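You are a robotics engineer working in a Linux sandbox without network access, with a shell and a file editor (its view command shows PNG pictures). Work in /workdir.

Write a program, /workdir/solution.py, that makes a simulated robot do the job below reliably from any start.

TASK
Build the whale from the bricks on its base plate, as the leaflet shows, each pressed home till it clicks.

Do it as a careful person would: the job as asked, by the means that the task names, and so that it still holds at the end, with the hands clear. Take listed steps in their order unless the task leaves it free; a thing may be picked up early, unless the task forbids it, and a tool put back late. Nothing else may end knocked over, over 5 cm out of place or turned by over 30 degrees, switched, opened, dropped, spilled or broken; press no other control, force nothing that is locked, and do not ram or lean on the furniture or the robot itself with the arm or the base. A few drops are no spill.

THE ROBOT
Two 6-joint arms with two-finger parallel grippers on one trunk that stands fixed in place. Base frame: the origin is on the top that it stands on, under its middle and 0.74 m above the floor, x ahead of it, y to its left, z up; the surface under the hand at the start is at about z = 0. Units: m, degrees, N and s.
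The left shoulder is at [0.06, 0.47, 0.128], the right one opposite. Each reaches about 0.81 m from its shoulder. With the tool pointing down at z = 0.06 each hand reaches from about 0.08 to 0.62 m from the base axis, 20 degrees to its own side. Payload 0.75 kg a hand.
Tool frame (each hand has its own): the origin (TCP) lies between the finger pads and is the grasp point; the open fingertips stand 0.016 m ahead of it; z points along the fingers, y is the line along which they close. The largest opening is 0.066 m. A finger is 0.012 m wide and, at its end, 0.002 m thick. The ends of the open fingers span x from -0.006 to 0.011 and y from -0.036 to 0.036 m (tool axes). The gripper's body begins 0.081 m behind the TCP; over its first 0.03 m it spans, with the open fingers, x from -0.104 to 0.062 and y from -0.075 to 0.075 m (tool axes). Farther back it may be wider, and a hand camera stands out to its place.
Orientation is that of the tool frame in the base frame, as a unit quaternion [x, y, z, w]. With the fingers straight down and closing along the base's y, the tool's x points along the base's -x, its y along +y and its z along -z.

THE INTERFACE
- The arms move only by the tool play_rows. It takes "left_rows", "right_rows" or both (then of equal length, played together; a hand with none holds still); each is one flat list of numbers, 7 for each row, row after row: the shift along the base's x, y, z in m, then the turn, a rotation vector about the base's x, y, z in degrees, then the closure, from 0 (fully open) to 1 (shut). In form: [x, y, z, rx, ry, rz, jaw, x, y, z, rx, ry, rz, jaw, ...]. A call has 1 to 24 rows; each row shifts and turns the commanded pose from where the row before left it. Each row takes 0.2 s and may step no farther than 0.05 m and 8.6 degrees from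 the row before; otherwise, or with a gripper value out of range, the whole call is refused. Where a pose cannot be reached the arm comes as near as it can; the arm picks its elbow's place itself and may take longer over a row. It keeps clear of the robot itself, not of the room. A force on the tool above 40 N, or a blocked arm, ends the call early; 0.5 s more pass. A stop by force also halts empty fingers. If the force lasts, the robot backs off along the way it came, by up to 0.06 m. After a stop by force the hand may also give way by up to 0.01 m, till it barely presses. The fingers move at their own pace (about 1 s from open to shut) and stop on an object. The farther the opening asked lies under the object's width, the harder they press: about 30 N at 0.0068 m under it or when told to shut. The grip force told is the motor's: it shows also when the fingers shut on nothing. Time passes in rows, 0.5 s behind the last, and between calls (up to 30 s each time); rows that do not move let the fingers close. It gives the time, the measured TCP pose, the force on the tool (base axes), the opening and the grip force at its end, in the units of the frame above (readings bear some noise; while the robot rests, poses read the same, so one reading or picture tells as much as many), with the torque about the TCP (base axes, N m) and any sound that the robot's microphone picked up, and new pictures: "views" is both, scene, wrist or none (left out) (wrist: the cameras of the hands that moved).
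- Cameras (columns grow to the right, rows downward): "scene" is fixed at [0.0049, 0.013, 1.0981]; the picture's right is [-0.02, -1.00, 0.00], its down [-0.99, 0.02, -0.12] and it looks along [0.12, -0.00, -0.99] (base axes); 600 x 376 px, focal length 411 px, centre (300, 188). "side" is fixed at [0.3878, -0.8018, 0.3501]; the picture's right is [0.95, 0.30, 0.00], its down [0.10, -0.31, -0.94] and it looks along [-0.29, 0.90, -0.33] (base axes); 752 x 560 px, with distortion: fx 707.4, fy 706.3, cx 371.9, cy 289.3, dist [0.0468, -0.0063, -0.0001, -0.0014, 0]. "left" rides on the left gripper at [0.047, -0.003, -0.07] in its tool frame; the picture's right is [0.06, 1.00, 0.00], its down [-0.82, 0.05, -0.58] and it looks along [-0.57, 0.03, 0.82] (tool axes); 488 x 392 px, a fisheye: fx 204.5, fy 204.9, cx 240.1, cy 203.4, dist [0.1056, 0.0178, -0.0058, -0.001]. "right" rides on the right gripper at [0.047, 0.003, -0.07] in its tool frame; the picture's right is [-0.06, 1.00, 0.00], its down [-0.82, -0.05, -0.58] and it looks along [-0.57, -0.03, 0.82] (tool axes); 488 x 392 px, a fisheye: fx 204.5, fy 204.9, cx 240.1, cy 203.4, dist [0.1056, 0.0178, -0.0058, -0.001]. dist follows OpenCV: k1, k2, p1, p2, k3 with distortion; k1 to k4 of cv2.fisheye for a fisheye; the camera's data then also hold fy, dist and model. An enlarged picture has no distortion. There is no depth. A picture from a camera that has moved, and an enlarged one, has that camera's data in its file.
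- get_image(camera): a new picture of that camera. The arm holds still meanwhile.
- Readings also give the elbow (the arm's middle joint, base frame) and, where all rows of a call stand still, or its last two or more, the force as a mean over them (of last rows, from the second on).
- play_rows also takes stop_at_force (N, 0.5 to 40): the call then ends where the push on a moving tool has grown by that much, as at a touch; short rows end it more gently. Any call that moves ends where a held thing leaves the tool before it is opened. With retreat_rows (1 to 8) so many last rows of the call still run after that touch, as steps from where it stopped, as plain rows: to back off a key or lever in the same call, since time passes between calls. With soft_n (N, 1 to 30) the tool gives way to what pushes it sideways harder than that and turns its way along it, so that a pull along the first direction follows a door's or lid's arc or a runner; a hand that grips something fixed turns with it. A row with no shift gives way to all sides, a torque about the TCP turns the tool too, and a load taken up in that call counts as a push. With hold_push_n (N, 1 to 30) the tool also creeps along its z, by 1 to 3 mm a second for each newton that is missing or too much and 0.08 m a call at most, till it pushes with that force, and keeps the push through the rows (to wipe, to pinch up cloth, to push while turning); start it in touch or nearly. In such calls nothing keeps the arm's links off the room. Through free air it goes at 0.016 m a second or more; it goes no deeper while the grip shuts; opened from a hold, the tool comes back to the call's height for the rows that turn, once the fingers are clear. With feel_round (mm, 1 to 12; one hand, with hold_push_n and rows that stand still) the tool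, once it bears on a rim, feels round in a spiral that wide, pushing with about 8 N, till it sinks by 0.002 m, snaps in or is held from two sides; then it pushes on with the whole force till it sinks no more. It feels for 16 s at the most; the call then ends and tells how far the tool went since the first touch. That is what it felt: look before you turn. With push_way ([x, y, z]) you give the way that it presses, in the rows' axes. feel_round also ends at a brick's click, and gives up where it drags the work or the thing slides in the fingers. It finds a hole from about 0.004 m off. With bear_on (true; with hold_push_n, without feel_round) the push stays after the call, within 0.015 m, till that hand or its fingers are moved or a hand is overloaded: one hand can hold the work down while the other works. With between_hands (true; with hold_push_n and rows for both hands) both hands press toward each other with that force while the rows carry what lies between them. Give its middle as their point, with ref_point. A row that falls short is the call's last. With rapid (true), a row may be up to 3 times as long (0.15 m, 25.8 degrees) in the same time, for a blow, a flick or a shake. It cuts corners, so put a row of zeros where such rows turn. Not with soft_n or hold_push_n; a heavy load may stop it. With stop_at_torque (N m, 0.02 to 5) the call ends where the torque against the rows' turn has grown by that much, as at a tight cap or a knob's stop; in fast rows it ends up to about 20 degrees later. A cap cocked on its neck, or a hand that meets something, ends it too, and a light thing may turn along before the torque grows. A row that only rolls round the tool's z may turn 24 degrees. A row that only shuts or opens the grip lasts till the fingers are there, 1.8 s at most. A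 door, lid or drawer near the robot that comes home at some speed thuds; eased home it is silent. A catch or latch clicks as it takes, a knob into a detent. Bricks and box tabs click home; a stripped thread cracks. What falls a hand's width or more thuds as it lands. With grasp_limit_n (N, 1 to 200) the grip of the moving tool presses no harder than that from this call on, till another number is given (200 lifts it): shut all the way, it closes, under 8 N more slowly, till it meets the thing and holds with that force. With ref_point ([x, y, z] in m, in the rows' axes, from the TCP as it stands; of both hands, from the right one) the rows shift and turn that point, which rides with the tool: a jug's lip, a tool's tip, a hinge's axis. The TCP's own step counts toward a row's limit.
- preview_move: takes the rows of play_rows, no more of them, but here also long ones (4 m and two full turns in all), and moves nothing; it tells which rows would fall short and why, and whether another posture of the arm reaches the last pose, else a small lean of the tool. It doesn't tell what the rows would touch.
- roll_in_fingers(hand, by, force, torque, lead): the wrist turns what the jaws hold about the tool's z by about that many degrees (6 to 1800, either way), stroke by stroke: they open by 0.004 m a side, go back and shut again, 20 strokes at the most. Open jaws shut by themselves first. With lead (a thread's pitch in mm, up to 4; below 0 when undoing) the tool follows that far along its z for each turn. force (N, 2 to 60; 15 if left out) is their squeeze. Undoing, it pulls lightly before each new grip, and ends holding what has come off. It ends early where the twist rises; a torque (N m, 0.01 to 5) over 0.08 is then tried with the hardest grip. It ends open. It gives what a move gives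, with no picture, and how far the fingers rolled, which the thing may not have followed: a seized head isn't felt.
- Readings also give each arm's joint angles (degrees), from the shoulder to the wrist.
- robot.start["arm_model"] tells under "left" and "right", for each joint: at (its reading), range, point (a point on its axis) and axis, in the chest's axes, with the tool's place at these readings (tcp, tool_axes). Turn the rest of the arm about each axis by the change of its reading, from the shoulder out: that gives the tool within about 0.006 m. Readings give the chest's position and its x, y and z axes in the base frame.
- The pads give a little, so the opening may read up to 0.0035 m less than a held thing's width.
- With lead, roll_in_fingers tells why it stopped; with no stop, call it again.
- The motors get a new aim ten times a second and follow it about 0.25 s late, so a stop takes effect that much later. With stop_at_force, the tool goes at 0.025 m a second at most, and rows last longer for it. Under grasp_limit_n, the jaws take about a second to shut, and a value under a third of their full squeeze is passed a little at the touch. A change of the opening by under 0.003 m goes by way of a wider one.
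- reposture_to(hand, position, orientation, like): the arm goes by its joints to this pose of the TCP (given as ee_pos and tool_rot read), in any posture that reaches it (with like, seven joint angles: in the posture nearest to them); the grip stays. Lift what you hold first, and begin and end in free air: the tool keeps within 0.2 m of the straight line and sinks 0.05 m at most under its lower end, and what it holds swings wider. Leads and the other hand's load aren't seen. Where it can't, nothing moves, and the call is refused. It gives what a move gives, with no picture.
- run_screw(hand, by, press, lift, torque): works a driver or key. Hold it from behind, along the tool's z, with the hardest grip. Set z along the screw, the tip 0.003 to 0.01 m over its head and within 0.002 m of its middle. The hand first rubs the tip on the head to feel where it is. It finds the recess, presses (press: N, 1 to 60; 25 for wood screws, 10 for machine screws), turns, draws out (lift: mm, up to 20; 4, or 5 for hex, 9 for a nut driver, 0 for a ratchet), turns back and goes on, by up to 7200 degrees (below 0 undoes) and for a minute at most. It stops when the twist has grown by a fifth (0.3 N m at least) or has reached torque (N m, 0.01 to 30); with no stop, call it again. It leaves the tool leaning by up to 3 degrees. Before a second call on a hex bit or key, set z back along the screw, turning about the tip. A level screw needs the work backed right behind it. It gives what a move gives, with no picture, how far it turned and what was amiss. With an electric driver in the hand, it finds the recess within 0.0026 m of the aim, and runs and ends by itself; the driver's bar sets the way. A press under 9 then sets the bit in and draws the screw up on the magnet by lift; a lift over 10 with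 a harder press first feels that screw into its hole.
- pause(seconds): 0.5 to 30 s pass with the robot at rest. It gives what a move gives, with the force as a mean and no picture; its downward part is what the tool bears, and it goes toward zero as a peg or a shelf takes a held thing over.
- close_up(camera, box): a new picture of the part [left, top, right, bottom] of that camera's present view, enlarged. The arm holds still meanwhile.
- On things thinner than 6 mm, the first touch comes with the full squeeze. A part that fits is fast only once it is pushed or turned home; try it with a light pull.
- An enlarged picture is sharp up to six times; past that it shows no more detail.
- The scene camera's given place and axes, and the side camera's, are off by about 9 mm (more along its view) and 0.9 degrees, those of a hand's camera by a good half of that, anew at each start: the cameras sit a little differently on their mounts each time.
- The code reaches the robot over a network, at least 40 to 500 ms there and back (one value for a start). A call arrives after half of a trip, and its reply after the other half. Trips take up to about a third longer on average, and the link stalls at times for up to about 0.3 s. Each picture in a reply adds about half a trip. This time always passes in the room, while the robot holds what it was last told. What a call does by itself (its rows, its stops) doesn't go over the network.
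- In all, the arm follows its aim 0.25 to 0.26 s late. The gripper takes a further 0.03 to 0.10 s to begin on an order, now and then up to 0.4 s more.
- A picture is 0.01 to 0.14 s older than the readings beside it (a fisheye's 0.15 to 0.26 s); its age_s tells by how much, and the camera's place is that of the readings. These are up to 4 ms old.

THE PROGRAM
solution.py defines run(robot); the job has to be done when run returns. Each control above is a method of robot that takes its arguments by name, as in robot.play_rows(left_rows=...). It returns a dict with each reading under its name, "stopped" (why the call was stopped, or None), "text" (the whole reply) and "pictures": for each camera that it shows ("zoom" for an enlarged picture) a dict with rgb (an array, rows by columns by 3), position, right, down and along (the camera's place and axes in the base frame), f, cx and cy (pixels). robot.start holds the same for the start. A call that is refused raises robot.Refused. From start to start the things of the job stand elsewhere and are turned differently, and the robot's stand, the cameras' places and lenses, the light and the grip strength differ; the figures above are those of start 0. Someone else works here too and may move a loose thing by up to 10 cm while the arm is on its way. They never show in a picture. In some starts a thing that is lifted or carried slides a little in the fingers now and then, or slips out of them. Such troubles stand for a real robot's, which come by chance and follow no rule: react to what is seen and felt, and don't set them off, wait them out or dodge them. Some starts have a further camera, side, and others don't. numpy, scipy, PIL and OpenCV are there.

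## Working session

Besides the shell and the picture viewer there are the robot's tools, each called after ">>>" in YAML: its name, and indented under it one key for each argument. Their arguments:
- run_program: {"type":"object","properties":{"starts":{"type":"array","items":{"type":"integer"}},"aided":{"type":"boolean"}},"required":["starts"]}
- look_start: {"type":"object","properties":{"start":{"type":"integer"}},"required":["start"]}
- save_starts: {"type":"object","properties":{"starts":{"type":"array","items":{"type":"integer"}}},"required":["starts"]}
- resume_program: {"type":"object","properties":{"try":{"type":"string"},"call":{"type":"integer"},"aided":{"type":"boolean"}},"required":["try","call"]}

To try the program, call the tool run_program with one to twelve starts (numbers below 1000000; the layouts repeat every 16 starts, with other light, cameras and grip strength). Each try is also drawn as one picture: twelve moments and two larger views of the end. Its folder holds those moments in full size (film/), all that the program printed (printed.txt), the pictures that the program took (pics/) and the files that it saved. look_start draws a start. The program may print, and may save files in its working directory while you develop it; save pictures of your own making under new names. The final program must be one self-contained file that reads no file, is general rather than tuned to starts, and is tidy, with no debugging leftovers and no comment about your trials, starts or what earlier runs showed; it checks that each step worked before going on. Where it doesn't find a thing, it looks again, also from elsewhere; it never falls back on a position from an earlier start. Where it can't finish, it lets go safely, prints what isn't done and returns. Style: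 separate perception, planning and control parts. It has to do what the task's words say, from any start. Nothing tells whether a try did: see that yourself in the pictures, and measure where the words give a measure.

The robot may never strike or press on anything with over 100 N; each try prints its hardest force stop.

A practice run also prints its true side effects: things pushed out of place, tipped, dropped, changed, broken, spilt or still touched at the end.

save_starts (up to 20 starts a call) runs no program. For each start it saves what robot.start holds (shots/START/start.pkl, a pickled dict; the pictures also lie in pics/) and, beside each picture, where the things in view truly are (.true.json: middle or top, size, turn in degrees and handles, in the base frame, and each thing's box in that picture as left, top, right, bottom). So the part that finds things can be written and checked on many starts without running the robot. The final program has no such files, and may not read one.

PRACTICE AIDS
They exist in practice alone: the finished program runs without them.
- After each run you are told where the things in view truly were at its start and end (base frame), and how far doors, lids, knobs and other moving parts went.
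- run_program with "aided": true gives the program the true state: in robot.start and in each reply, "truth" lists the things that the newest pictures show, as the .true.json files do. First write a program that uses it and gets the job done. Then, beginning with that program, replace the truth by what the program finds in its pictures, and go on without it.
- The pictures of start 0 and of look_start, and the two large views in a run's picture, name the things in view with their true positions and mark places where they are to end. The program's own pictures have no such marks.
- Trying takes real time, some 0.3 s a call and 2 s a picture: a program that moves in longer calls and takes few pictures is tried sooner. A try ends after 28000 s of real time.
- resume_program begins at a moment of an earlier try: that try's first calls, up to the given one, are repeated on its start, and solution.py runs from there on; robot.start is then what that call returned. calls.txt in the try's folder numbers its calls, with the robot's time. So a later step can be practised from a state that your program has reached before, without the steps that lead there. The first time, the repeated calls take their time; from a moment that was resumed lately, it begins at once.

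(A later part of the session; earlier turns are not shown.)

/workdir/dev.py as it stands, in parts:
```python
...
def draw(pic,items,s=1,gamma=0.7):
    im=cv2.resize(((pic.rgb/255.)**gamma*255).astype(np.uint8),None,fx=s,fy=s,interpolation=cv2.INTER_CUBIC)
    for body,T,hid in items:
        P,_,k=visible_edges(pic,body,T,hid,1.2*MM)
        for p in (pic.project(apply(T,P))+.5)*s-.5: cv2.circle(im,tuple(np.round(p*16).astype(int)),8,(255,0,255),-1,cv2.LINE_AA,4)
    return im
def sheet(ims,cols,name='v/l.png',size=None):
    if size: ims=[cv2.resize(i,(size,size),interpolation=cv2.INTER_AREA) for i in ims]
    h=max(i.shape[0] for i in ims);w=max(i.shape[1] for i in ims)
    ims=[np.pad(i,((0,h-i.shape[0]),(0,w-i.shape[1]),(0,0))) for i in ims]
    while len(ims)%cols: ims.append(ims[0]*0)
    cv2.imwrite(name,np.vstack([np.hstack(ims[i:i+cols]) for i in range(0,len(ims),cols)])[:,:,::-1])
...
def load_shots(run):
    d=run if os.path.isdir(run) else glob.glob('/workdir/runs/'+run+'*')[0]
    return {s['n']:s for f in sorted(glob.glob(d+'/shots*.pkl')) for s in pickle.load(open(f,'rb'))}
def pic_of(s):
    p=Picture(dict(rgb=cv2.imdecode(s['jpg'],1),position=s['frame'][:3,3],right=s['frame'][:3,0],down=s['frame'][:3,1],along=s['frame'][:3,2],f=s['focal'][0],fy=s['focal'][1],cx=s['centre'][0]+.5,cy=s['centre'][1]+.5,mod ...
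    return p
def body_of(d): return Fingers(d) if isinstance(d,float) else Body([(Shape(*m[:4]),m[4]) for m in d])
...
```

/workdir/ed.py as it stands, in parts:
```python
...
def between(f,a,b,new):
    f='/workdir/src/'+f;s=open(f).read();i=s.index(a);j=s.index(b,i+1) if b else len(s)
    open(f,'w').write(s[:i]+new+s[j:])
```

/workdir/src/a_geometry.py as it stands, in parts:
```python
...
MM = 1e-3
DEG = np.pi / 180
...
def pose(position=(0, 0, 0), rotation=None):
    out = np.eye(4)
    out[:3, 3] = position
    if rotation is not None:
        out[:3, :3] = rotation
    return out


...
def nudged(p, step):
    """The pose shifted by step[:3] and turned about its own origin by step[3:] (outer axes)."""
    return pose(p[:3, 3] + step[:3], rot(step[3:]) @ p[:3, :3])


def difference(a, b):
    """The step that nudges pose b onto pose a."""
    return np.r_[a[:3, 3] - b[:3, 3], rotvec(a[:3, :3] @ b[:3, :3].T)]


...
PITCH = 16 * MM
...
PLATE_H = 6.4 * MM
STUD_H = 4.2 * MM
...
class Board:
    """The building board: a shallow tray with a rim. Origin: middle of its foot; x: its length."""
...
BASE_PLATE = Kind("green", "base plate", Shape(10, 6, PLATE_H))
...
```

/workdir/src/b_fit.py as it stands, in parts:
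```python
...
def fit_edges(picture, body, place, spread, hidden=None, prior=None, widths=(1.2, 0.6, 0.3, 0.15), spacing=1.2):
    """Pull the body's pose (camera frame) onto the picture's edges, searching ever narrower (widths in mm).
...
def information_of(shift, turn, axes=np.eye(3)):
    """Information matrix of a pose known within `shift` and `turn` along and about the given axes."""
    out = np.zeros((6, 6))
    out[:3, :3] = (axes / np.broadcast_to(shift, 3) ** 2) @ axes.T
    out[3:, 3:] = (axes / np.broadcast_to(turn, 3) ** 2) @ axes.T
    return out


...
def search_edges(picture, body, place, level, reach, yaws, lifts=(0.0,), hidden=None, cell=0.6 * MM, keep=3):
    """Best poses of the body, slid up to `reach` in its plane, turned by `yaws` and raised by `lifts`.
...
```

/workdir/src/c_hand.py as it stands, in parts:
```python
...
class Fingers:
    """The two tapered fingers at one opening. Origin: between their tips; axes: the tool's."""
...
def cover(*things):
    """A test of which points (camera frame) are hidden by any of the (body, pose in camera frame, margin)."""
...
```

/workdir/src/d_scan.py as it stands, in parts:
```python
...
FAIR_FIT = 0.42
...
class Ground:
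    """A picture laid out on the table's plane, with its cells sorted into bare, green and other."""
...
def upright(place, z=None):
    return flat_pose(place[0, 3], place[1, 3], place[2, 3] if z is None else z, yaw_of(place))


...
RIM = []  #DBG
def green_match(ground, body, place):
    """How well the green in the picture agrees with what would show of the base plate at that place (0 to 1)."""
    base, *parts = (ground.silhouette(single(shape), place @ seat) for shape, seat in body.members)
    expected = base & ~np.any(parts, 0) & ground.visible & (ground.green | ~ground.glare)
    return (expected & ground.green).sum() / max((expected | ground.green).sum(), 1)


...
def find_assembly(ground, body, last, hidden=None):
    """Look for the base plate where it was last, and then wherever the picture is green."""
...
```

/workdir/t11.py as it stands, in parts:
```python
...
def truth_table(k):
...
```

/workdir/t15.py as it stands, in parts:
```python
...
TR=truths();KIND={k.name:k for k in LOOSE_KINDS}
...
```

```bash
cd /workdir && sed -n 290,530p src/h_build.py
```

```text
                reach, tips = plan[0], table.standing(part.pose) @ plan[1].tips
                tips[2, 3] = LOOSE_TOP + Planner.HOVER
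            if reach is not None:
                arm = self.arms[reach]
                arm.set_opening(OPEN_WIDTH)
                lift = Obstacles(assembly_boxes(table)).lift_over(apply(tips, arm.outline()), 8 * MM)
                self.travel(arm, raised(tips, max(lift + HEADROOM, 0)))
                self.scan(arm)
            table.forget(part)
        raise Setback("no %s can be taken" % step.kind.name)

    def take(self, arm, part, grasp):
        kind, place = part.kind, upright(part.pose)
        goal = place @ grasp.tips
        over = raised(goal, place[2, 3] + kind.shape.height + STUD_H + 8 * MM - goal[2, 3])
        level = raised(goal, arm.tips[2, 3] - goal[2, 3])
        arm.set_opening(grasp.opening)
        if abs(wrap(hand_yaw(goal) - hand_yaw(arm.tips))) > 20 * DEG:
            self.travel(arm, level)
        arm.follow([level, over], 15 * MM)

        picture = arm.look(surroundings(place, kind.shape, 8 * MM))
        fit = fit_standing(picture, kind.body, place, kind.shape.height, 7 * MM, np.arange(-6, 7, 3) * DEG,
                           cover(*arm.covers()), cell=0.6 * MM)
        shot("take", picture, (kind.body, fit))  #DBG
        log("take %.2f" % fit.score, show(difference(arm.camera @ fit.pose, place)), arm.calibration.offsets / DEG)  #DBG
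        if fit.score < FAIR_FIT:
            raise Setback("the %s is no longer where it was" % kind.name)
        place = upright(arm.learn_from(fit, floor=floor_at(self.table.board, place[:3, 3])))
        goal = place @ grasp.tips
        arm.follow([raised(goal, arm.tips[2, 3] - goal[2, 3]), goal], 8 * MM)
        for _ in range(3):
            miss = difference(goal, arm.tips)
            if np.linalg.norm(miss[:2]) < 2 * MM and abs(miss[2]) < (0.9 * MM if kind.shape.height < BRICK_H else 2 * MM):
                break
            arm.trim(goal)
        if arm.tips[2, 3] - goal[2, 3] > 2.5 * MM:
            self.wanted_room += 1.5 * MM
            raise Setback("the fingers don't get down beside the %s" % kind.name)

        arm.grip(0.0)
        log("grip %.1f" % (arm.opening / MM), show(difference(goal, arm.tips)))  #DBG
        if not arm.grips_a_part:
            raise Setback("the fingers missed the %s" % kind.name)
        arm.load, arm.held = kind, inverse(arm.tips) @ place
        arm.held[1, 3] = 0.0
        self.table.forget(part)
        arm.rise(22 * MM)
        self.measure_grip(arm)

    def measure_grip(self, arm, picture=None):
        """See how the part sits in the fingers; it may have slid."""
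        kind, expected = arm.load, inverse(arm.mount) @ arm.held
        if picture is None:
            picture = arm.look(surroundings(arm.tips @ arm.held, kind.shape, 8 * MM))
        hidden = cover(*arm.covers()[:1])
        spread = information_of(8 * MM, 5 * DEG)
        fit = fit_edges(picture, kind.body, expected, spread, hidden)
        if fit.score < 0.6:
            found = search_edges(picture, kind.body, expected, kind.shape.height, 12 * MM, np.arange(-9, 10, 3) * DEG,
                                 (-4 * MM, 0, 4 * MM), hidden)
            fit = max([fit] + [fit_edges(picture, kind.body, place, spread, hidden) for _, place in found],
                      key=lambda item: item.score)
        shot("held", picture, (kind.body, fit))  #DBG
        log("  held %.2f" % fit.score, "slid", show(difference(arm.mount @ fit.pose, arm.held)), "at", (arm.mount @ fit.pose)[:3, 3] / MM)  #DBG
        if fit.score < FAIR_FIT - 0.07:
            raise Setback("the %s is not to be seen in the fingers" % kind.name)
        arm.held = arm.mount @ fit.pose

    def put_down(self, arm, step, taker):
        """Lay the held part where the arm with the reach `taker` can take it again."""
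        kind = arm.load
        place = self.planner.free_spot(step, inverse(arm.held), arm.reach, taker, arm.tips[:3, 3])
        if place is None:
            raise Setback("there is no room to put the %s down" % kind.name)
        log("put down", show(place))  #DBG
        self.travel(arm, raised(place, LOOSE_TOP + HEADROOM - place[2, 3]) @ inverse(arm.held))
        self.measure_grip(arm)
        goal = place @ inverse(arm.held)
        arm.follow([raised(goal, arm.tips[2, 3] - goal[2, 3]), raised(goal, 3 * MM)], 10 * MM)
        if arm.tips[2, 3] - goal[2, 3] > 7 * MM:
            raise Setback("something lies under the %s" % kind.name)
        arm.press(2.0, max(arm.tips[2, 3] - goal[2, 3], 0))
        self.table.note(kind, arm.tips @ arm.held)
        self.let_go(arm, 44 * MM)

    def let_go(self, arm, opening, gently=False):
        """Open and rise. Gently: only a crack at first, or the fingers would wedge between the studs next to them."""
        arm.load = None
        arm.relax()
        if gently:
            arm.grip(max(34 * MM, arm.opening + 3.2 * MM))
            log("  opened %.1f" % (arm.opening / MM))  #DBG
            arm.rise(STUD_H)
        arm.grip(opening)
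        arm.rise(26 * MM - gently * STUD_H)

    # --- seating a part ------------------------------------------------------

    def look_down_on(self, arm, grip):
        """Bring the hand over the pose `grip` in the base plate's frame, and see where the base plate is."""
        table = self.table
        for _ in range(4):
            expected, goal = table.base, table.base @ grip
            if self.planner.strain(arm.reach, goal) == np.inf:
                raise Setback("the base plate is out of reach")
            lift = Obstacles(assembly_boxes(table)).lift_over(apply(goal, arm.outline()), 20 * MM)
            self.travel(arm, raised(goal, max(lift + HEADROOM, 20 * MM)))
            picture = arm.look(surroundings(expected, BASE_PLATE.shape, 15 * MM))
            if arm.load is not None:
                self.measure_grip(arm, picture)
            fit = table.see_base(picture, arm.covers())
            if fit is None:
                self.survey()
                continue
            base = arm.learn_from(fit, floor=Board.FLOOR)
            table.register([(BASE_PLATE, base)])
            log("hover %.2f" % fit.score, show(difference(base, expected)), arm.calibration.offsets / DEG)  #DBG
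            if np.linalg.norm(difference(base @ grip, goal)[:2]) < 20 * MM:
                return base
        raise Setback("the base plate is not where it was")

    def hover(self, arm, step, grip):
        """Bring the hand over the step's seat. Returns the seat, as turned for this grip, and the base plate's pose."""
        seat = self.planner.seating(arm.reach, step, grip)[1]
        return seat, self.look_down_on(arm, seat @ grip)

    def measure_base(self, arm, picture, base, covers):
        """The base plate's pose, from a picture that shows it close to `base`."""
        assembly, hidden = self.table.assembly, cover(*covers)
        fit = fit_edges(picture, assembly, inverse(picture.frame) @ base, information_of(8 * MM, 3 * DEG), hidden)
        if fit.score < 0.55:
            fit = max(fit, fit_assembly(picture, assembly, base, 7 * MM, np.arange(-2, 3, 2) * DEG, hidden),
                      key=lambda item: item.score)
        shot("seat", picture, (assembly, fit))  #DBG
        log("  base %.2f" % fit.score, "moved", show(difference(picture.frame @ fit.pose, base)))  #DBG
        if fit.score < FAIR_FIT:
            raise Setback("the base plate is not where it was")
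        self.table.base = self.table.standing(picture.frame @ fit.pose)
        return picture.frame @ fit.pose

    def seat(self, arm, step):
        """Set the part lightly on the studs till it is seen to lie right, then press it home and let go."""
        shape = step.kind.shape
        seat, base = self.hover(arm, step, inverse(arm.held))
        studs = len(studs_under(self.table, step))
        presses, just_pressed = 0, False
        for each in self.arms.values():
            each.clicked = False
        for _ in range(20):
            lies = inverse(base @ seat) @ arm.tips @ arm.held
            feet = np.c_[shape.outline, np.zeros(len(shape.outline))] * 0.75
            aside, height = np.linalg.norm((apply(lies, feet) - feet)[:, :2], axis=1).max(), lies[2, 3]
            log("lies", show(difference(lies, np.eye(4))), "aside %.2f" % (aside / MM))  #DBG
            rest = base @ seat @ pose((0, 0, self.RESTING)) @ inverse(arm.held)
            self.on_seat = entered = height < self.ENTERED and aside < 2 * MM
            if entered and (arm.clicked or presses == 2):
                break
            if entered or (aside < 0.6 * MM and height < self.RESTING + 0.6 * MM and not just_pressed):
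                self.on_seat = True
                arm.press(33 if entered and just_pressed else min(7 + 2.8 * studs, 30), max(height, 0))
                presses, just_pressed = presses + entered, True
                if arm.clicked:
                    break
            elif height < 12 * MM and tilt_of(inverse(rest) @ arm.tips_at(arm.trimmed(rest, arm.joints))) < 1.6 * DEG:
                arm.hop(rest, 3.0)
                just_pressed = False
            else:
                self.come_close(arm, rest, base @ side_step(self.table, step) @ inverse(base))
                just_pressed = False
            picture = arm.look(surroundings(base @ seat, shape, 22 * MM))
            self.measure_grip(arm, picture)
            base = self.measure_base(arm, picture, base, arm.covers())
        else:
            raise Setback("the %s does not find its studs" % step.kind.name)
        self.let_go(arm, 40 * MM, gently=shape.height < BRICK_H)
        return base

    def come_close(self, arm, rest, aside):
        """Go to just above `rest`, shifted aside, and leaning so that the wrist's last step sets the hand upright."""
        goal = arm.tips_at(arm.trimmed(raised(aside @ rest, 3.5 * MM), arm.joints_for(rest, arm.joints)))
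        clear = raised(arm.tips, max(goal[2, 3] + 3 * MM - arm.tips[2, 3], 0))
        arm.follow([clear, raised(goal, clear[2, 3] - goal[2, 3]), goal], 8 * MM)

    def make_sure(self, arm, step, base):
        """See that the part is down on its seat; if it is not, push it home with the shut fingertips."""
        kind = step.kind
        for pushes in range(3):
            picture = arm.look(surroundings(base @ step.seat, kind.shape, 22 * MM))
            covers = arm.covers()
            others = covers + [(self.table.assembly, inverse(picture.frame) @ base, -0.3 * MM)]
            fit = fit_standing(picture, kind.body, base @ step.seat, kind.shape.height, 5 * MM, (0.0,), cover(*others))
            shot("sure", picture, (kind.body, fit))  #DBG
            base = self.measure_base(arm, picture, base, covers + [(kind.body, fit.pose, 0.7 * MM)])
            lies = inverse(base @ step.seat) @ picture.frame @ fit.pose
            log("SURE %.2f" % fit.score, show(difference(lies, np.eye(4))), "click", self.clicked)  #DBG
            if fit.score < FAIR_FIT - 0.07 or np.linalg.norm(lies[:2, 3]) > 3 * MM:
                self.on_seat = self.clicked
                break
            studs = studs_under(self.table, step)
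            if apply(lies, studs)[:, 2].max() < (1.6 * MM if self.clicked else 0.6 * MM * pushes):
                return
            middle = studs.mean(0) - (6 * MM * (kind.shape.form == "slope"), 0, 0)
            top = hand_down(*apply(base @ step.seat, middle + (0, 0, kind.shape.height + lies[2, 3])), hand_yaw(arm.tips))
            arm.grip(0.0)
            arm.follow([raised(top, arm.tips[2, 3] - top[2, 3]), raised(top, STUD_H + 3 * MM)], 8 * MM)
            arm.hop(top, 3.0)
            arm.press(28 + 3 * pushes, max(lies[2, 3], 0))
            arm.relax()
            arm.rise(18 * MM)
            arm.grip(44 * MM)
        raise Setback("the %s is not seated" % kind.name)

    def finish(self):
        """Put down what is still held and take the hand away."""
        arm = self.at_work
        if arm is not None:
            if arm.load is not None:
                self.persist(self.recover)
            self.park(arm)


def run(robot):
    builder = Builder(robot)
    for stage in (builder.build, builder.finish):
        try:
            stage()
        except (Setback, robot.Refused) as trouble:
            print("Stopped:", trouble)
        finally:  #DBG
            save()  #DBG
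    left = [step.kind.name for step in LEAFLET[len(builder.table.built):]]
    print("Not placed: " + ", ".join(left) if left else "The whale is built.")
    print("clock", STATE["clock"])  #DBG
```

```bash
cd /workdir && cat dev.py ed.py lg.sh vs.py build.sh; ls; ls -d runs/* 2>/dev/null | tail -8
```

```text
import glob,pickle,time,os
import numpy as np
np.set_printoptions(linewidth=220,suppress=True,precision=2)
for f in sorted(glob.glob('/workdir/src/[a-z]_*.py')): exec(compile(open(f).read(),f,'exec'),globals())
def shape_of(n):
    if 'base' in n: return Shape(10,6,PLATE_H)
    h=PLATE_H if 'plate' in n else BRICK_H
    if 'round' in n: return Shape(2,2,h,'round')
    if 'slop' in n: return Shape(2,2,h,'slope')
    return Shape(6 if 'six' in n else 4 if 'four' in n else 3 if 'three' in n else 2,2,h)
def draw(pic,items,s=1,gamma=0.7):
    im=cv2.resize(((pic.rgb/255.)**gamma*255).astype(np.uint8),None,fx=s,fy=s,interpolation=cv2.INTER_CUBIC)
    for body,T,hid in items:
        P,_,k=visible_edges(pic,body,T,hid,1.2*MM)
        for p in (pic.project(apply(T,P))+.5)*s-.5: cv2.circle(im,tuple(np.round(p*16).astype(int)),8,(255,0,255),-1,cv2.LINE_AA,4)
    return im
def sheet(ims,cols,name='v/l.png',size=None):
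    if size: ims=[cv2.resize(i,(size,size),interpolation=cv2.INTER_AREA) for i in ims]
    h=max(i.shape[0] for i in ims);w=max(i.shape[1] for i in ims)
    ims=[np.pad(i,((0,h-i.shape[0]),(0,w-i.shape[1]),(0,0))) for i in ims]
    while len(ims)%cols: ims.append(ims[0]*0)
    cv2.imwrite(name,np.vstack([np.hstack(ims[i:i+cols]) for i in range(0,len(ims),cols)])[:,:,::-1])
def last(n=1): return sorted(glob.glob('/workdir/runs/*'),key=os.path.getmtime)[-n]
def mosaic(L):
    d=dict(L['scene']);z=4
    im=cv2.resize(d['rgb'],None,fx=z,fy=z,interpolation=cv2.INTER_CUBIC)
    for b,t in L['tiles']: im[b[1]*z:b[3]*z,b[0]*z:b[2]*z]=t['rgb']
    d.update(rgb=im,f=d['f']*z,cx=d['cx']*z,cy=d['cy']*z)
    return Picture(d)
def mosaic(L):
    d=dict(L['scene']);z=4
    im=cv2.resize(d['rgb'],None,fx=z,fy=z,interpolation=cv2.INTER_CUBIC)
    for b,t in L['tiles']:
        part=im[b[1]*z:b[3]*z,b[0]*z:b[2]*z]
        part[:]=np.clip(t['rgb']*(part.mean((0,1))/t['rgb'].mean((0,1))),0,255)
    d.update(rgb=im,f=d['f']*z,cx=d['cx']*z,cy=d['cy']*z)
    return Picture(d)
def kind_of(n):
    s=shape_of(n)
    for k in LOOSE_KINDS+[BASE_PLATE]:
        if (k.shape.columns,k.shape.height,k.shape.form)==(s.columns,s.height,s.form) and (k.name.split()[0]==n.split()[0] or 'base' in n): return k
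def tints(g):
    im=np.zeros(g.visible.shape+(3,),np.uint8);im[g.bare]=(90,70,30)
    im[g.other]=255;im[g.green]=(0,200,0)
    return im.transpose(1,0,2)[::-1,::-1]
def load_shots(run):
    d=run if os.path.isdir(run) else glob.glob('/workdir/runs/'+run+'*')[0]
    return {s['n']:s for f in sorted(glob.glob(d+'/shots*.pkl')) for s in pickle.load(open(f,'rb'))}
def pic_of(s):
    p=Picture(dict(rgb=cv2.imdecode(s['jpg'],1),position=s['frame'][:3,3],right=s['frame'][:3,0],down=s['frame'][:3,1],along=s['frame'][:3,2],f=s['focal'][0],fy=s['focal'][1],cx=s['centre'][0]+.5,cy=s['centre'][1]+.5,model=s['model'],dist=s['dist']))
    return p
def body_of(d): return Fingers(d) if isinstance(d,float) else Body([(Shape(*m[:4]),m[4]) for m in d])
def render(s,size=None,overlay=True):
    p=pic_of(s);im=draw(p,[(body_of(b),T,None) for _,b,T,_ in s['items']] if overlay else [])
    if size: im=cv2.resize(im,(size,size*im.shape[0]//im.shape[1]),interpolation=cv2.INTER_AREA)
    cv2.putText(im,'%d %s '%(s['n'],s['tag'])+' '.join('%.2f'%i[3] for i in s['items']),(3,14),0,.45,(255,255,0),1)
    return im
def sub(f,*pairs):
    f='/workdir/src/'+f;s=open(f).read()
    for a,b in zip(pairs[::2],pairs[1::2]):
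        assert s.count(a)==1,(f,s.count(a),a)
        s=s.replace(a,b)
    open(f,'w').write(s)
def between(f,a,b,new):
    f='/workdir/src/'+f;s=open(f).read();i=s.index(a);j=s.index(b,i+1) if b else len(s)
    open(f,'w').write(s[:i]+new+s[j:])
#!/bin/bash
# usage: lg.sh run_startN [pattern]  -> condensed log
grep -E "${2:-STEP|lies|heard|SURE|SETBACK|plan|put down|press}" runs/$1/log.txt | sed 's/  */ /g' | cut -c1-${3:-130}
from dev import *
import sys
# usage: vs.py size cols run:n,n,n run:n ...   (n negative -> no overlay)
size,cols=int(sys.argv[1]),int(sys.argv[2]);ims=[]
for a in sys.argv[3:]:
    r,ns=a.split(':');S=load_shots(r)
    ims+=[render(S[abs(int(n))],size,n[0]!='-') for n in ns.split(',')]
sheet(ims,cols)
#!/bin/bash
cd /workdir
if [ "$1" = final ]; then cat src/[a-y]_*.py | grep -v '#DBG$' > solution.py
else cat src/[a-z]_*.py $1 > solution.py; fi
python3 -m py_compile solution.py && wc -l solution.py
__pycache__
base0.py
build.sh
dev.py
ed.py
exp1.py
exp1b.py
kin0.py
lg.sh
ov.py
pics
plot.py
runs
shots
solution.py
src
start0
t1.py
t10.py
t11.py
t12.py
t13.py
t14.py
t15.py
t16.py
t17.py
t18.py
t19.py
t2.py
t20.py
t21.py
t22.py
t23.py
t24.py
t25.py
t26.py
t27.py
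t3.py
t4.py
t5.py
t6.py
t7.py
t8.py
t9.py
v
vs.py
runs/019_start43
runs/019_start44
runs/019_start46
runs/019_start47
runs/020_start34
runs/020_start40
runs/021_start34
runs/021_start46
```

```bash
cd /workdir && cat t15.py; grep -nE "hover|SETBACK|STEP|#[0-9]+ held|base " runs/021_start34/log.txt | sed 's/  */ /g' | cut -c1-140 | head -70
```

```text
from dev import *
import sys,json
def truths():
    if os.path.exists('v/truths.pkl'): return pickle.load(open('v/truths.pkl','rb'))
    import t11
    out={}
    for k in range(16):
        tb,_=t11.truth_table(k)
        out[k]=[(p.kind.name,p.pose) for p in tb.loose]
    pickle.dump(out,open('v/truths.pkl','wb'));return out
TR=truths();KIND={k.name:k for k in LOOSE_KINDS}
def cases(run='019',tag='raw'):
    for d in sorted(glob.glob('runs/%s_start*'%run)):
        k=int(d.split('start')[1]);S=load_shots(d)
        for n,s in S.items():
            if s['tag']==tag: yield k,n,s
def setup(s):
    p=pic_of(s);e=s['extra'];covers=[(body_of(b),T,m) for b,T,m in e['covers']]
    hid=cover(*covers,(BASE_PLATE.body,inverse(p.frame)@e['base'],4*MM))
    m=e['middle'];g=Ground(p,hid,[m[:2]-.19,m[:2]+.19])
    return p,hid,g,m,e
if __name__=='__main__':
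    ims=[]
    C=list(cases());print(len(C),[len(v) for v in TR.values()])
    for k,n,s in C:
        m=s['extra']['middle'];t=min(TR[k%16],key=lambda t:np.linalg.norm(t[1][:2,3]-m[:2]))
        if t[0].split()[0] in ('white','grey'):
            im=cv2.resize(pic_of(s).rgb,(230,230),interpolation=cv2.INTER_AREA);cv2.putText(im,'%d:%d %s'%(k,n,t[0]),(2,12),0,.4,(255,255,0),1);ims.append(im)
    print(len(ims),pic_of(s).rgb.shape);sheet(ims[:30],6)
4: 6 scene board 0.76 (346 4 0.0 y-89 t0.0) base 0.75 (311 -5 8.0 y-5 t0.0) [blue 2x4 plate 1.92 (371 471 -1.0 y9 t0.7), blue sloped brick 1
51: 98 ==== STEP 0 white 2x4 brick
64: 115 #11 held
68: 119 #12 held
70: 119 hover 0.74 (-64.0 -4.7 -0.2 | -0.0 -0.0 -1.0) [ 0. -0.17 -0.52 3.13 1.77 -0.48]
73: 122 #13 held
75: 122 hover 0.69 (64.1 -6.2 -0.5 | -0.2 -0.3 0.1) [ 0. -0.19 -0.52 3.17 1.85 -0.47]
78: 126 #14 held
80: 126 hover 0.77 (-64.4 6.3 0.1 | 0.1 0.1 -0.1) [ 0. -0.18 -0.53 3.17 1.81 -0.46]
83: 129 #15 held
85: 129 hover 0.60 (47.7 -3.2 -0.7 | 0.1 -0.2 0.2) [ 0. -0.19 -0.53 3.19 1.81 -0.41]
86: 129 SETBACK the base plate is not where it was
91: 137 #16 held
111: 160 #20 held
115: 164 #21 held
118: 164 hover 0.70 (1.7 -1.3 0.0 | 0.0 -0.1 0.1) [ 0. -0.13 -0.66 3.21 1.83 -0.26]
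121: 168 #22 held
123: 168 base 0.67 moved (0.7 -0.6 0.2 | -0.2 -0.2 0.0)
126: 170 #23 held
128: 170 base 0.64 moved (-0.7 0.9 -0.4 | 0.2 0.2 0.0)
131: 173 #24 held
133: 173 base 0.63 moved (0.6 -0.4 0.1 | -0.0 -0.0 -0.1)
139: 179 base 0.65 moved (-0.2 -0.4 0.2 | 0.0 -0.0 -0.1)
141: 179 ==== STEP 1 white 2x3 brick
154: 192 #28 held
158: 194 #29 held
161: 194 hover 0.65 (-3.3 -0.7 0.2 | 0.0 0.1 -0.3) [ 0. -0.12 -0.63 3.2 1.85 -0.39]
164: 198 #30 held
166: 198 base 0.64 moved (0.3 -0.1 0.1 | -0.0 0.1 0.1)
169: 200 #31 held
171: 200 base 0.62 moved (1.0 -0.3 -0.4 | -0.1 -0.1 0.1)
177: 207 base 0.67 moved (-0.9 -0.0 0.2 | 0.1 -0.1 -0.0)
179: 207 ==== STEP 2 grey 2x6 plate
195: 230 #35 held
199: 234 #36 held
201: 234 hover 0.59 (15.7 7.6 0.1 | 0.3 -0.0 1.0) [ 0. 0.2 0.09 -0.89 -0.42 -2.23]
204: 238 #37 held
206: 238 base 0.64 moved (-0.4 -0.5 -0.1 | -0.1 0.1 -0.0)
209: 241 #38 held
211: 241 base 0.65 moved (0.2 -0.4 -0.1 | -0.1 -0.0 0.0)
214: 243 #39 held
216: 243 base 0.65 moved (0.4 0.7 -0.1 | 0.1 -0.0 -0.1)
224: 252 base 0.64 moved (-0.7 1.9 0.1 | -0.0 0.0 -0.4)
226: 252 ==== STEP 3 blue 2x4 plate
243: 274 #43 held
247: 279 #44 held
252: 287 scene board 0.77 (343 23 0.0 y-89 t0.0) base 0.69 (309 14 8.0 y175 t0.0) [blue sloped brick 1.18 (349 597 0.1 y-180 t0.2), blue slo
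255: 316 #46 held
257: 316 hover 0.58 (-15.0 -11.8 0.3 | -0.1 -0.2 -0.7) [ 0. -0.32 -0.26 3.19 1.72 -0.59]
260: 320 #47 held
262: 320 base 0.56 moved (-0.2 0.1 0.1 | 0.1 0.2 -0.0)
265: 323 #48 held
267: 323 base 0.58 moved (-0.2 0.1 -0.1 | 0.1 0.1 -0.0)
270: 326 #49 held
272: 326 base 0.59 moved (-0.9 -0.0 -0.0 | -0.0 -0.0 -0.2)
280: 334 base 0.62 moved (-0.3 0.4 -0.1 | -0.0 -0.1 0.1)
282: 334 ==== STEP 4 red 2x2 plate
295: 354 SETBACK the left arm was stopped: stopped in row 3 (left hand): the force on the tool passed its limit at 40 N (the readings are fr
312: 368 SETBACK the left arm was stopped: stopped in row 2 (left hand): the force on the tool passed its limit at 40 N (the readings are fr
```

```bash
cd /workdir && cat > t28.py <<'E'
from dev import *
import sys
rng=np.random.default_rng(0)
def hover_cases(runs):
    for d in runs:
        S=load_shots(d);ns=sorted(S)
        for n in ns:
            s=S[n]
            it=[i for i in s['items'] if i[0]=='base']
            if not it or s['tag']!='held': continue
            nxt=[(S[m],i) for m in ns if m>n for i in S[m]['items'] if i[0]=='seat' and i[3]>.45]
            if not nxt: continue
            s2,i2=nxt[0]
            held=[i for i in s['items'] if i[0]=='held'][0]
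            # fingers from the nearest scan
            sc=[S[m] for m in ns if m<n and S[m]['tag']=='scan'][-1]
            yield d,n,s,body_of(it[0][1]),s2['frame']@i2[2],[(Fingers(.0305),sc['extra']['covers'][0][1],.7*MM),(body_of(held[1]),held[2],.7*MM)]
if __name__=='__main__':
    ims=[]
    for d,n,s,body,truth,covers in hover_cases(sys.argv[1:]):
        p=pic_of(s);hid=cover(*covers);t0=time.process_time();g=Ground(p,hid);out=[]
        for k in range(2):
            last=upright(truth,Board.FLOOR);last=nudged(last,np.r_[rng.uniform(-1,1,2)*(5,22)[k]*MM,0,0,0,rng.uniform(-2,2)*DEG])
            del RIM[:]
            f=find_assembly(g,body,last,hid);e=difference(p.frame@f.pose,truth)
            out.append('%.2f err %5.1f%s'%(f.score,np.linalg.norm(e[:2])/MM,' !!' if np.linalg.norm(e[:2])>8*MM or f.score<FAIR_FIT else '   '))
            if '!!' in out[-1]: print(np.array(RIM)); ims.append(draw(p,[(body,f.pose,hid)]))
        print(d,n,len(body.members),*out,'%.1fs'%(time.process_time()-t0),'match %.2f'%max(r[2] for r in RIM),flush=True)
    if ims: sheet(ims[:6],3)
E
export OMP_NUM_THREADS=1; (python3 t28.py 020_start34 021_start34 > v/o1.txt 2>&1 &  python3 t28.py 020_start40 021_start46 > v/o2.txt 2>&1; wait); cat v/o1.txt v/o2.txt
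```

```text
020_start34 10 1 0.68 err   0.9    0.68 err   0.9    2.0s match 0.89
020_start34 17 2 0.70 err   2.9    0.71 err   2.9    2.0s match 0.90
020_start34 25 3 0.45 err   1.6    0.43 err   1.8    2.3s match 0.80
021_start34 12 1 0.73 err   0.8    0.73 err   0.8    1.9s match 0.90
[[ 0.52  0.6   0.98  2.08]
 [ 0.52  0.76  0.94 30.62]
 [ 0.52  0.73  0.94 14.65]
 [ 0.52  0.6   0.98  2.06]]
[[ 0.52  0.61  0.98 22.81]
 [ 0.52  0.75  0.94 15.16]
 [ 0.52  0.73  0.94 10.82]
 [ 0.13  0.15  0.84  2.76]]
021_start34 13 1 0.63 err  31.9 !! 0.63 err  31.8 !! 1.9s match 0.98
021_start34 14 1 0.70 err   1.3    0.70 err   1.3    1.8s match 0.89
[[ 0.53  0.62  0.98  2.17]
 [ 0.54  0.81  0.92 15.4 ]
 [ 0.54  0.83  0.92 31.36]
 [ 0.53  0.63  0.98  2.17]]
[[ 0.53  0.61  0.98  5.46]
 [ 0.53  0.7   0.92 53.31]
 [ 0.54  0.83  0.92 37.31]
 [ 0.39  0.36  0.96  3.57]]
021_start34 15 1 0.67 err  30.9 !! 0.67 err  30.8 !! 1.8s match 0.98
[[ 0.35  0.28  0.88 21.48]
 [ 0.29  0.17  0.67 32.38]
 [ 0.3   0.09  0.69 11.2 ]
 [ 0.09  0.11  0.56  2.18]]
021_start34 21 1 0.69 err   0.9    0.28 err   0.7 !! 2.0s match 0.88
021_start34 29 2 0.69 err   0.3    0.69 err   0.3    2.0s match 0.89
021_start34 36 3 0.46 err   1.1    0.46 err   1.1    2.3s match 0.82
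021_start34 44 4 0.53 err   0.4    0.53 err   0.4    2.4s match 0.86
021_start34 46 4 0.54 err   0.3    0.54 err   0.3    2.3s match 0.85
020_start40 10 1 0.58 err   1.2    0.58 err   1.2    2.1s match 0.95
020_start40 17 2 0.70 err   1.2    0.70 err   1.2    2.0s match 0.93
020_start40 24 3 0.65 err   0.3    0.65 err   0.3    2.4s match 0.88
021_start46 16 1 0.78 err   0.5    0.77 err   0.5    1.9s match 0.94
021_start46 28 2 0.67 err   0.1    0.67 err   0.1    1.9s match 0.90
021_start46 44 3 0.62 err   1.1    0.62 err   1.1    2.1s match 0.86
021_start46 55 4 0.55 err   0.4    0.55 err   0.4    2.2s match 0.80
021_start46 63 5 0.57 err   0.6    0.57 err   0.6    2.8s match 0.86
021_start46 70 6 0.56 err   0.2    0.57 err   0.2    2.7s match 0.90
021_start46 72 6 0.58 err   0.3    0.58 err   0.3    2.8s match 0.90
021_start46 79 6 0.56 err   1.3    0.56 err   1.3    2.7s match 0.86
021_start46 92 7 0.55 err   1.1    0.55 err   1.1    2.6s match 0.83
```

View /workdir/v/l.png

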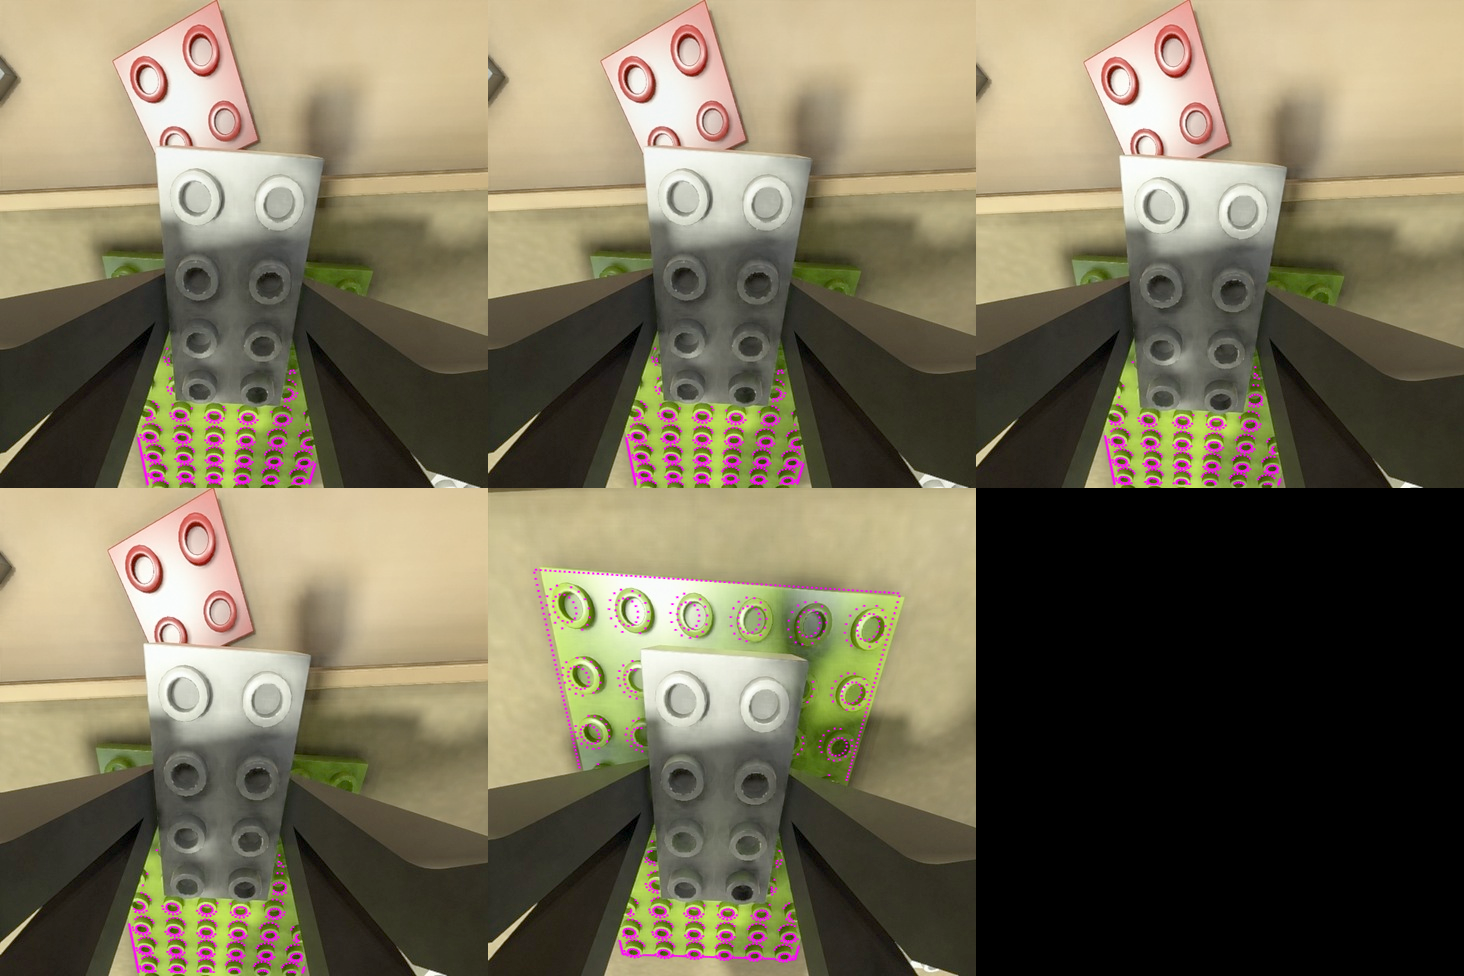

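```bash
cd /workdir && python3 - <<'E'
from ed import *
between('d_scan.py','    start = back @ place\n    grids','def find_assembly','''    def match(at):
        return green_match(ground, body, picture.frame @ at)

    start = back @ place
    spread = information_of(5 * MM, (0.5 * DEG, 0.5 * DEG, 2 * DEG), start[:3, :3])
    grids = search_edges(picture, BASE_PLATE.body, start, PLATE_H + STUD_H / 2, 9 * MM, np.arange(-6, 7, 1.5) * DEG,
                         (-3 * MM, 0, 3 * MM), not_green, MM, keep=3)
    steps = [pose((i * PITCH, j * PITCH, 0)) for i in range(-4, 5) for j in range(-3, 4)]
    best = max(steps, key=lambda step: match(grids[0][1] @ step))
    starts = [start] + [max((grid @ best @ step for step in steps if np.abs(step[:3, 3]).max() < 1.5 * PITCH), key=match)
                        for _, grid in grids]
    fits = [fit_edges(picture, body, at, spread, hidden, widths=(1.5, 0.7, 0.3), spacing=1.8) for at in starts]
    grid = max(fits, key=lambda fit: fit.score).pose
    starts = sorted((grid @ step for step in steps), key=match)[-2:]
    fits += [fit_edges(picture, body, at, spread, hidden, widths=(0.7, 0.3), spacing=1.8) for at in starts]
    RIM.extend((fit.score, fit.kind_scores[0], match(fit.pose), np.linalg.norm(difference(fit.pose, start)[:3]) / MM) for fit in fits)  #DBG
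    best = max(fits, key=lambda fit: fit.score + 0.1 * fit.kind_scores[0] + 2 * match(fit.pose)
               - 0.02 * (np.linalg.norm(difference(fit.pose, start)[:3]) > PITCH / 2))
    best.score -= max(0.7 - match(best.pose), 0)
    return best


''')
E
export OMP_NUM_THREADS=1; (python3 t28.py 020_start34 021_start34 > v/o1.txt 2>&1 &  python3 t28.py 020_start40 021_start46 > v/o2.txt 2>&1; wait); cat v/o1.txt v/o2.txt
```

```text
020_start34 10 1 0.62 err   0.9    0.62 err   0.9    2.3s match 0.89
020_start34 17 2 0.67 err   2.9    0.67 err   2.9    2.5s match 0.90
020_start34 25 3 0.55 err   1.6    0.54 err   1.7    2.8s match 0.80
021_start34 12 1 0.67 err   0.8    0.66 err   0.8    2.2s match 0.90
021_start34 13 1 0.52 err   0.4    0.52 err   0.4    2.5s match 0.98
021_start34 14 1 0.65 err   1.3    0.64 err   1.3    2.1s match 0.89
021_start34 15 1 0.53 err   2.2    0.53 err   2.2    2.1s match 0.98
021_start34 21 1 0.63 err   0.9    0.63 err   0.9    2.0s match 0.89
021_start34 29 2 0.66 err   0.3    0.66 err   0.3    2.0s match 0.89
021_start34 36 3 0.54 err   1.1    0.54 err   1.1    2.7s match 0.82
021_start34 44 4 0.58 err   0.4    0.58 err   0.4    3.1s match 0.86
021_start34 46 4 0.59 err   0.3    0.59 err   0.3    3.0s match 0.85
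020_start40 10 1 0.57 err   1.2    0.57 err   1.2    2.5s match 0.95
020_start40 17 2 0.64 err   1.2    0.64 err   1.2    2.6s match 0.93
020_start40 24 3 0.63 err   0.3    0.63 err   0.3    2.9s match 0.89
[[ 0.06  0.08  0.64  2.28]
 [ 0.7   0.84  0.94 28.33]
 [ 0.68  0.74  0.93 42.46]
 [ 0.7   0.84  0.94 28.33]
 [ 0.7   0.84  0.94 28.33]
 [ 0.71  0.85  0.93 17.73]]
021_start46 16 1 0.71 err   0.5    0.70 err  16.1 !! 2.1s match 0.94
021_start46 28 2 0.60 err   0.1    0.60 err   0.1    2.6s match 0.90
021_start46 44 3 0.64 err   1.1    0.64 err   1.1    2.6s match 0.86
021_start46 55 4 0.55 err   0.4    0.55 err   0.4    2.4s match 0.80
021_start46 63 5 0.62 err   0.6    0.62 err   0.6    2.7s match 0.86
021_start46 70 6 0.58 err   0.2    0.59 err   0.2    3.2s match 0.90
021_start46 72 6 0.61 err   0.3    0.61 err   0.3    3.5s match 0.90
021_start46 79 6 0.60 err   1.3    0.61 err   1.3    3.4s match 0.86
021_start46 92 7 0.59 err   1.1    0.59 err   1.1    3.2s match 0.83
```

```bash
cd /workdir && python3 vs.py 420 3 021_start46:16,70,92
```

```text
(no output)
```

View /workdir/v/l.png

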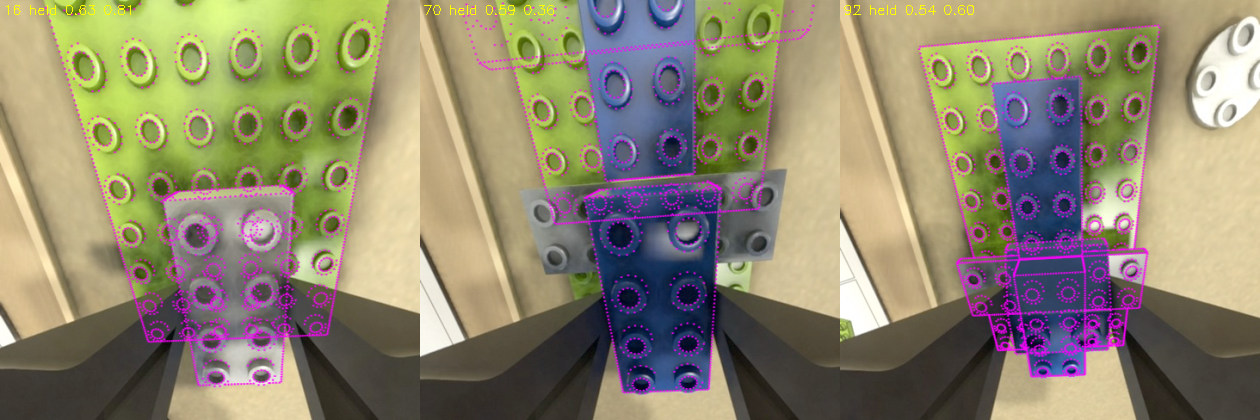

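```bash
cd /workdir && cat > t29.py <<'E'
from t15 import *
import t11
for d in sorted(glob.glob('runs/019_start*')+glob.glob('runs/02[01]_start*')):
    k=int(d.split('start')[1]);S=load_shots(d)
    s=[s for s in S.values() if s['tag']=='scene'][0]
    tb,_=t11.truth_table(k%16) if False else (None,None)
    T=TR[k%16]
    P=np.array([(s['frame']@i[2])[:2,3] for i in s['items'][1:] if i[3]>1.1]);B=(s['frame']@s['items'][0][2])[:2,3]
    Q=np.array([t[1][:2,3] for t in T])
    steps=(Q[None]-P[:,None]).reshape(-1,2);ag=(np.linalg.norm(steps[:,None]-steps,axis=2)<.012).sum(1)
    st=steps[ag.argmax()]
    j=np.linalg.norm(P[:,None]+st-Q,axis=2).argmin(1);E=Q[j]-P
    ok=np.linalg.norm(E-st,axis=1)<.035
    A=np.c_[P,np.ones(len(P))][ok];c=np.linalg.lstsq(A,E[ok],rcond=None)[0];sb=np.r_[B,1]@c
    print(k,'shift',sb/MM,'res max %.1f'%(np.linalg.norm(E[ok]-sb,axis=1).max()/MM),'affine res %.1f'%(np.linalg.norm(A@c-E[ok],axis=1).max()/MM),ok.sum(),len(P))
E
OMP_NUM_THREADS=1 python3 t29.py
```

```text
32 shift [3.25 7.28] res max 7.7 affine res 1.9 12 12
33 shift [  9.86 -10.7 ] res max 2.7 affine res 2.0 12 12
34 shift [-11.2   13.75] res max 7.4 affine res 2.2 12 12
35 shift [20.12 -2.48] res max 4.9 affine res 5.3 11 11
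38 shift [-2.8   4.43] res max 7.1 affine res 2.1 12 12
39 shift [4.15 1.24] res max 5.1 affine res 1.8 11 11
40 shift [ 24.04 -13.84] res max 5.4 affine res 3.2 10 10
41 shift [-4.29 -8.84] res max 2.4 affine res 2.1 11 11
43 shift [ 0.64 -1.89] res max 3.8 affine res 1.6 11 11
44 shift [ 4.97 20.15] res max 3.2 affine res 1.6 12 12
46 shift [-19.48   7.34] res max 5.9 affine res 2.9 12 12
47 shift [-0.55 -3.79] res max 2.3 affine res 1.2 11 11
34 shift [-10.97  13.37] res max 7.3 affine res 1.7 12 12
40 shift [ 23.76 -13.96] res max 4.9 affine res 3.0 10 10
34 shift [-10.97  13.37] res max 7.3 affine res 1.7 12 12
46 shift [-19.35   7.3 ] res max 5.7 affine res 2.6 12 12
```

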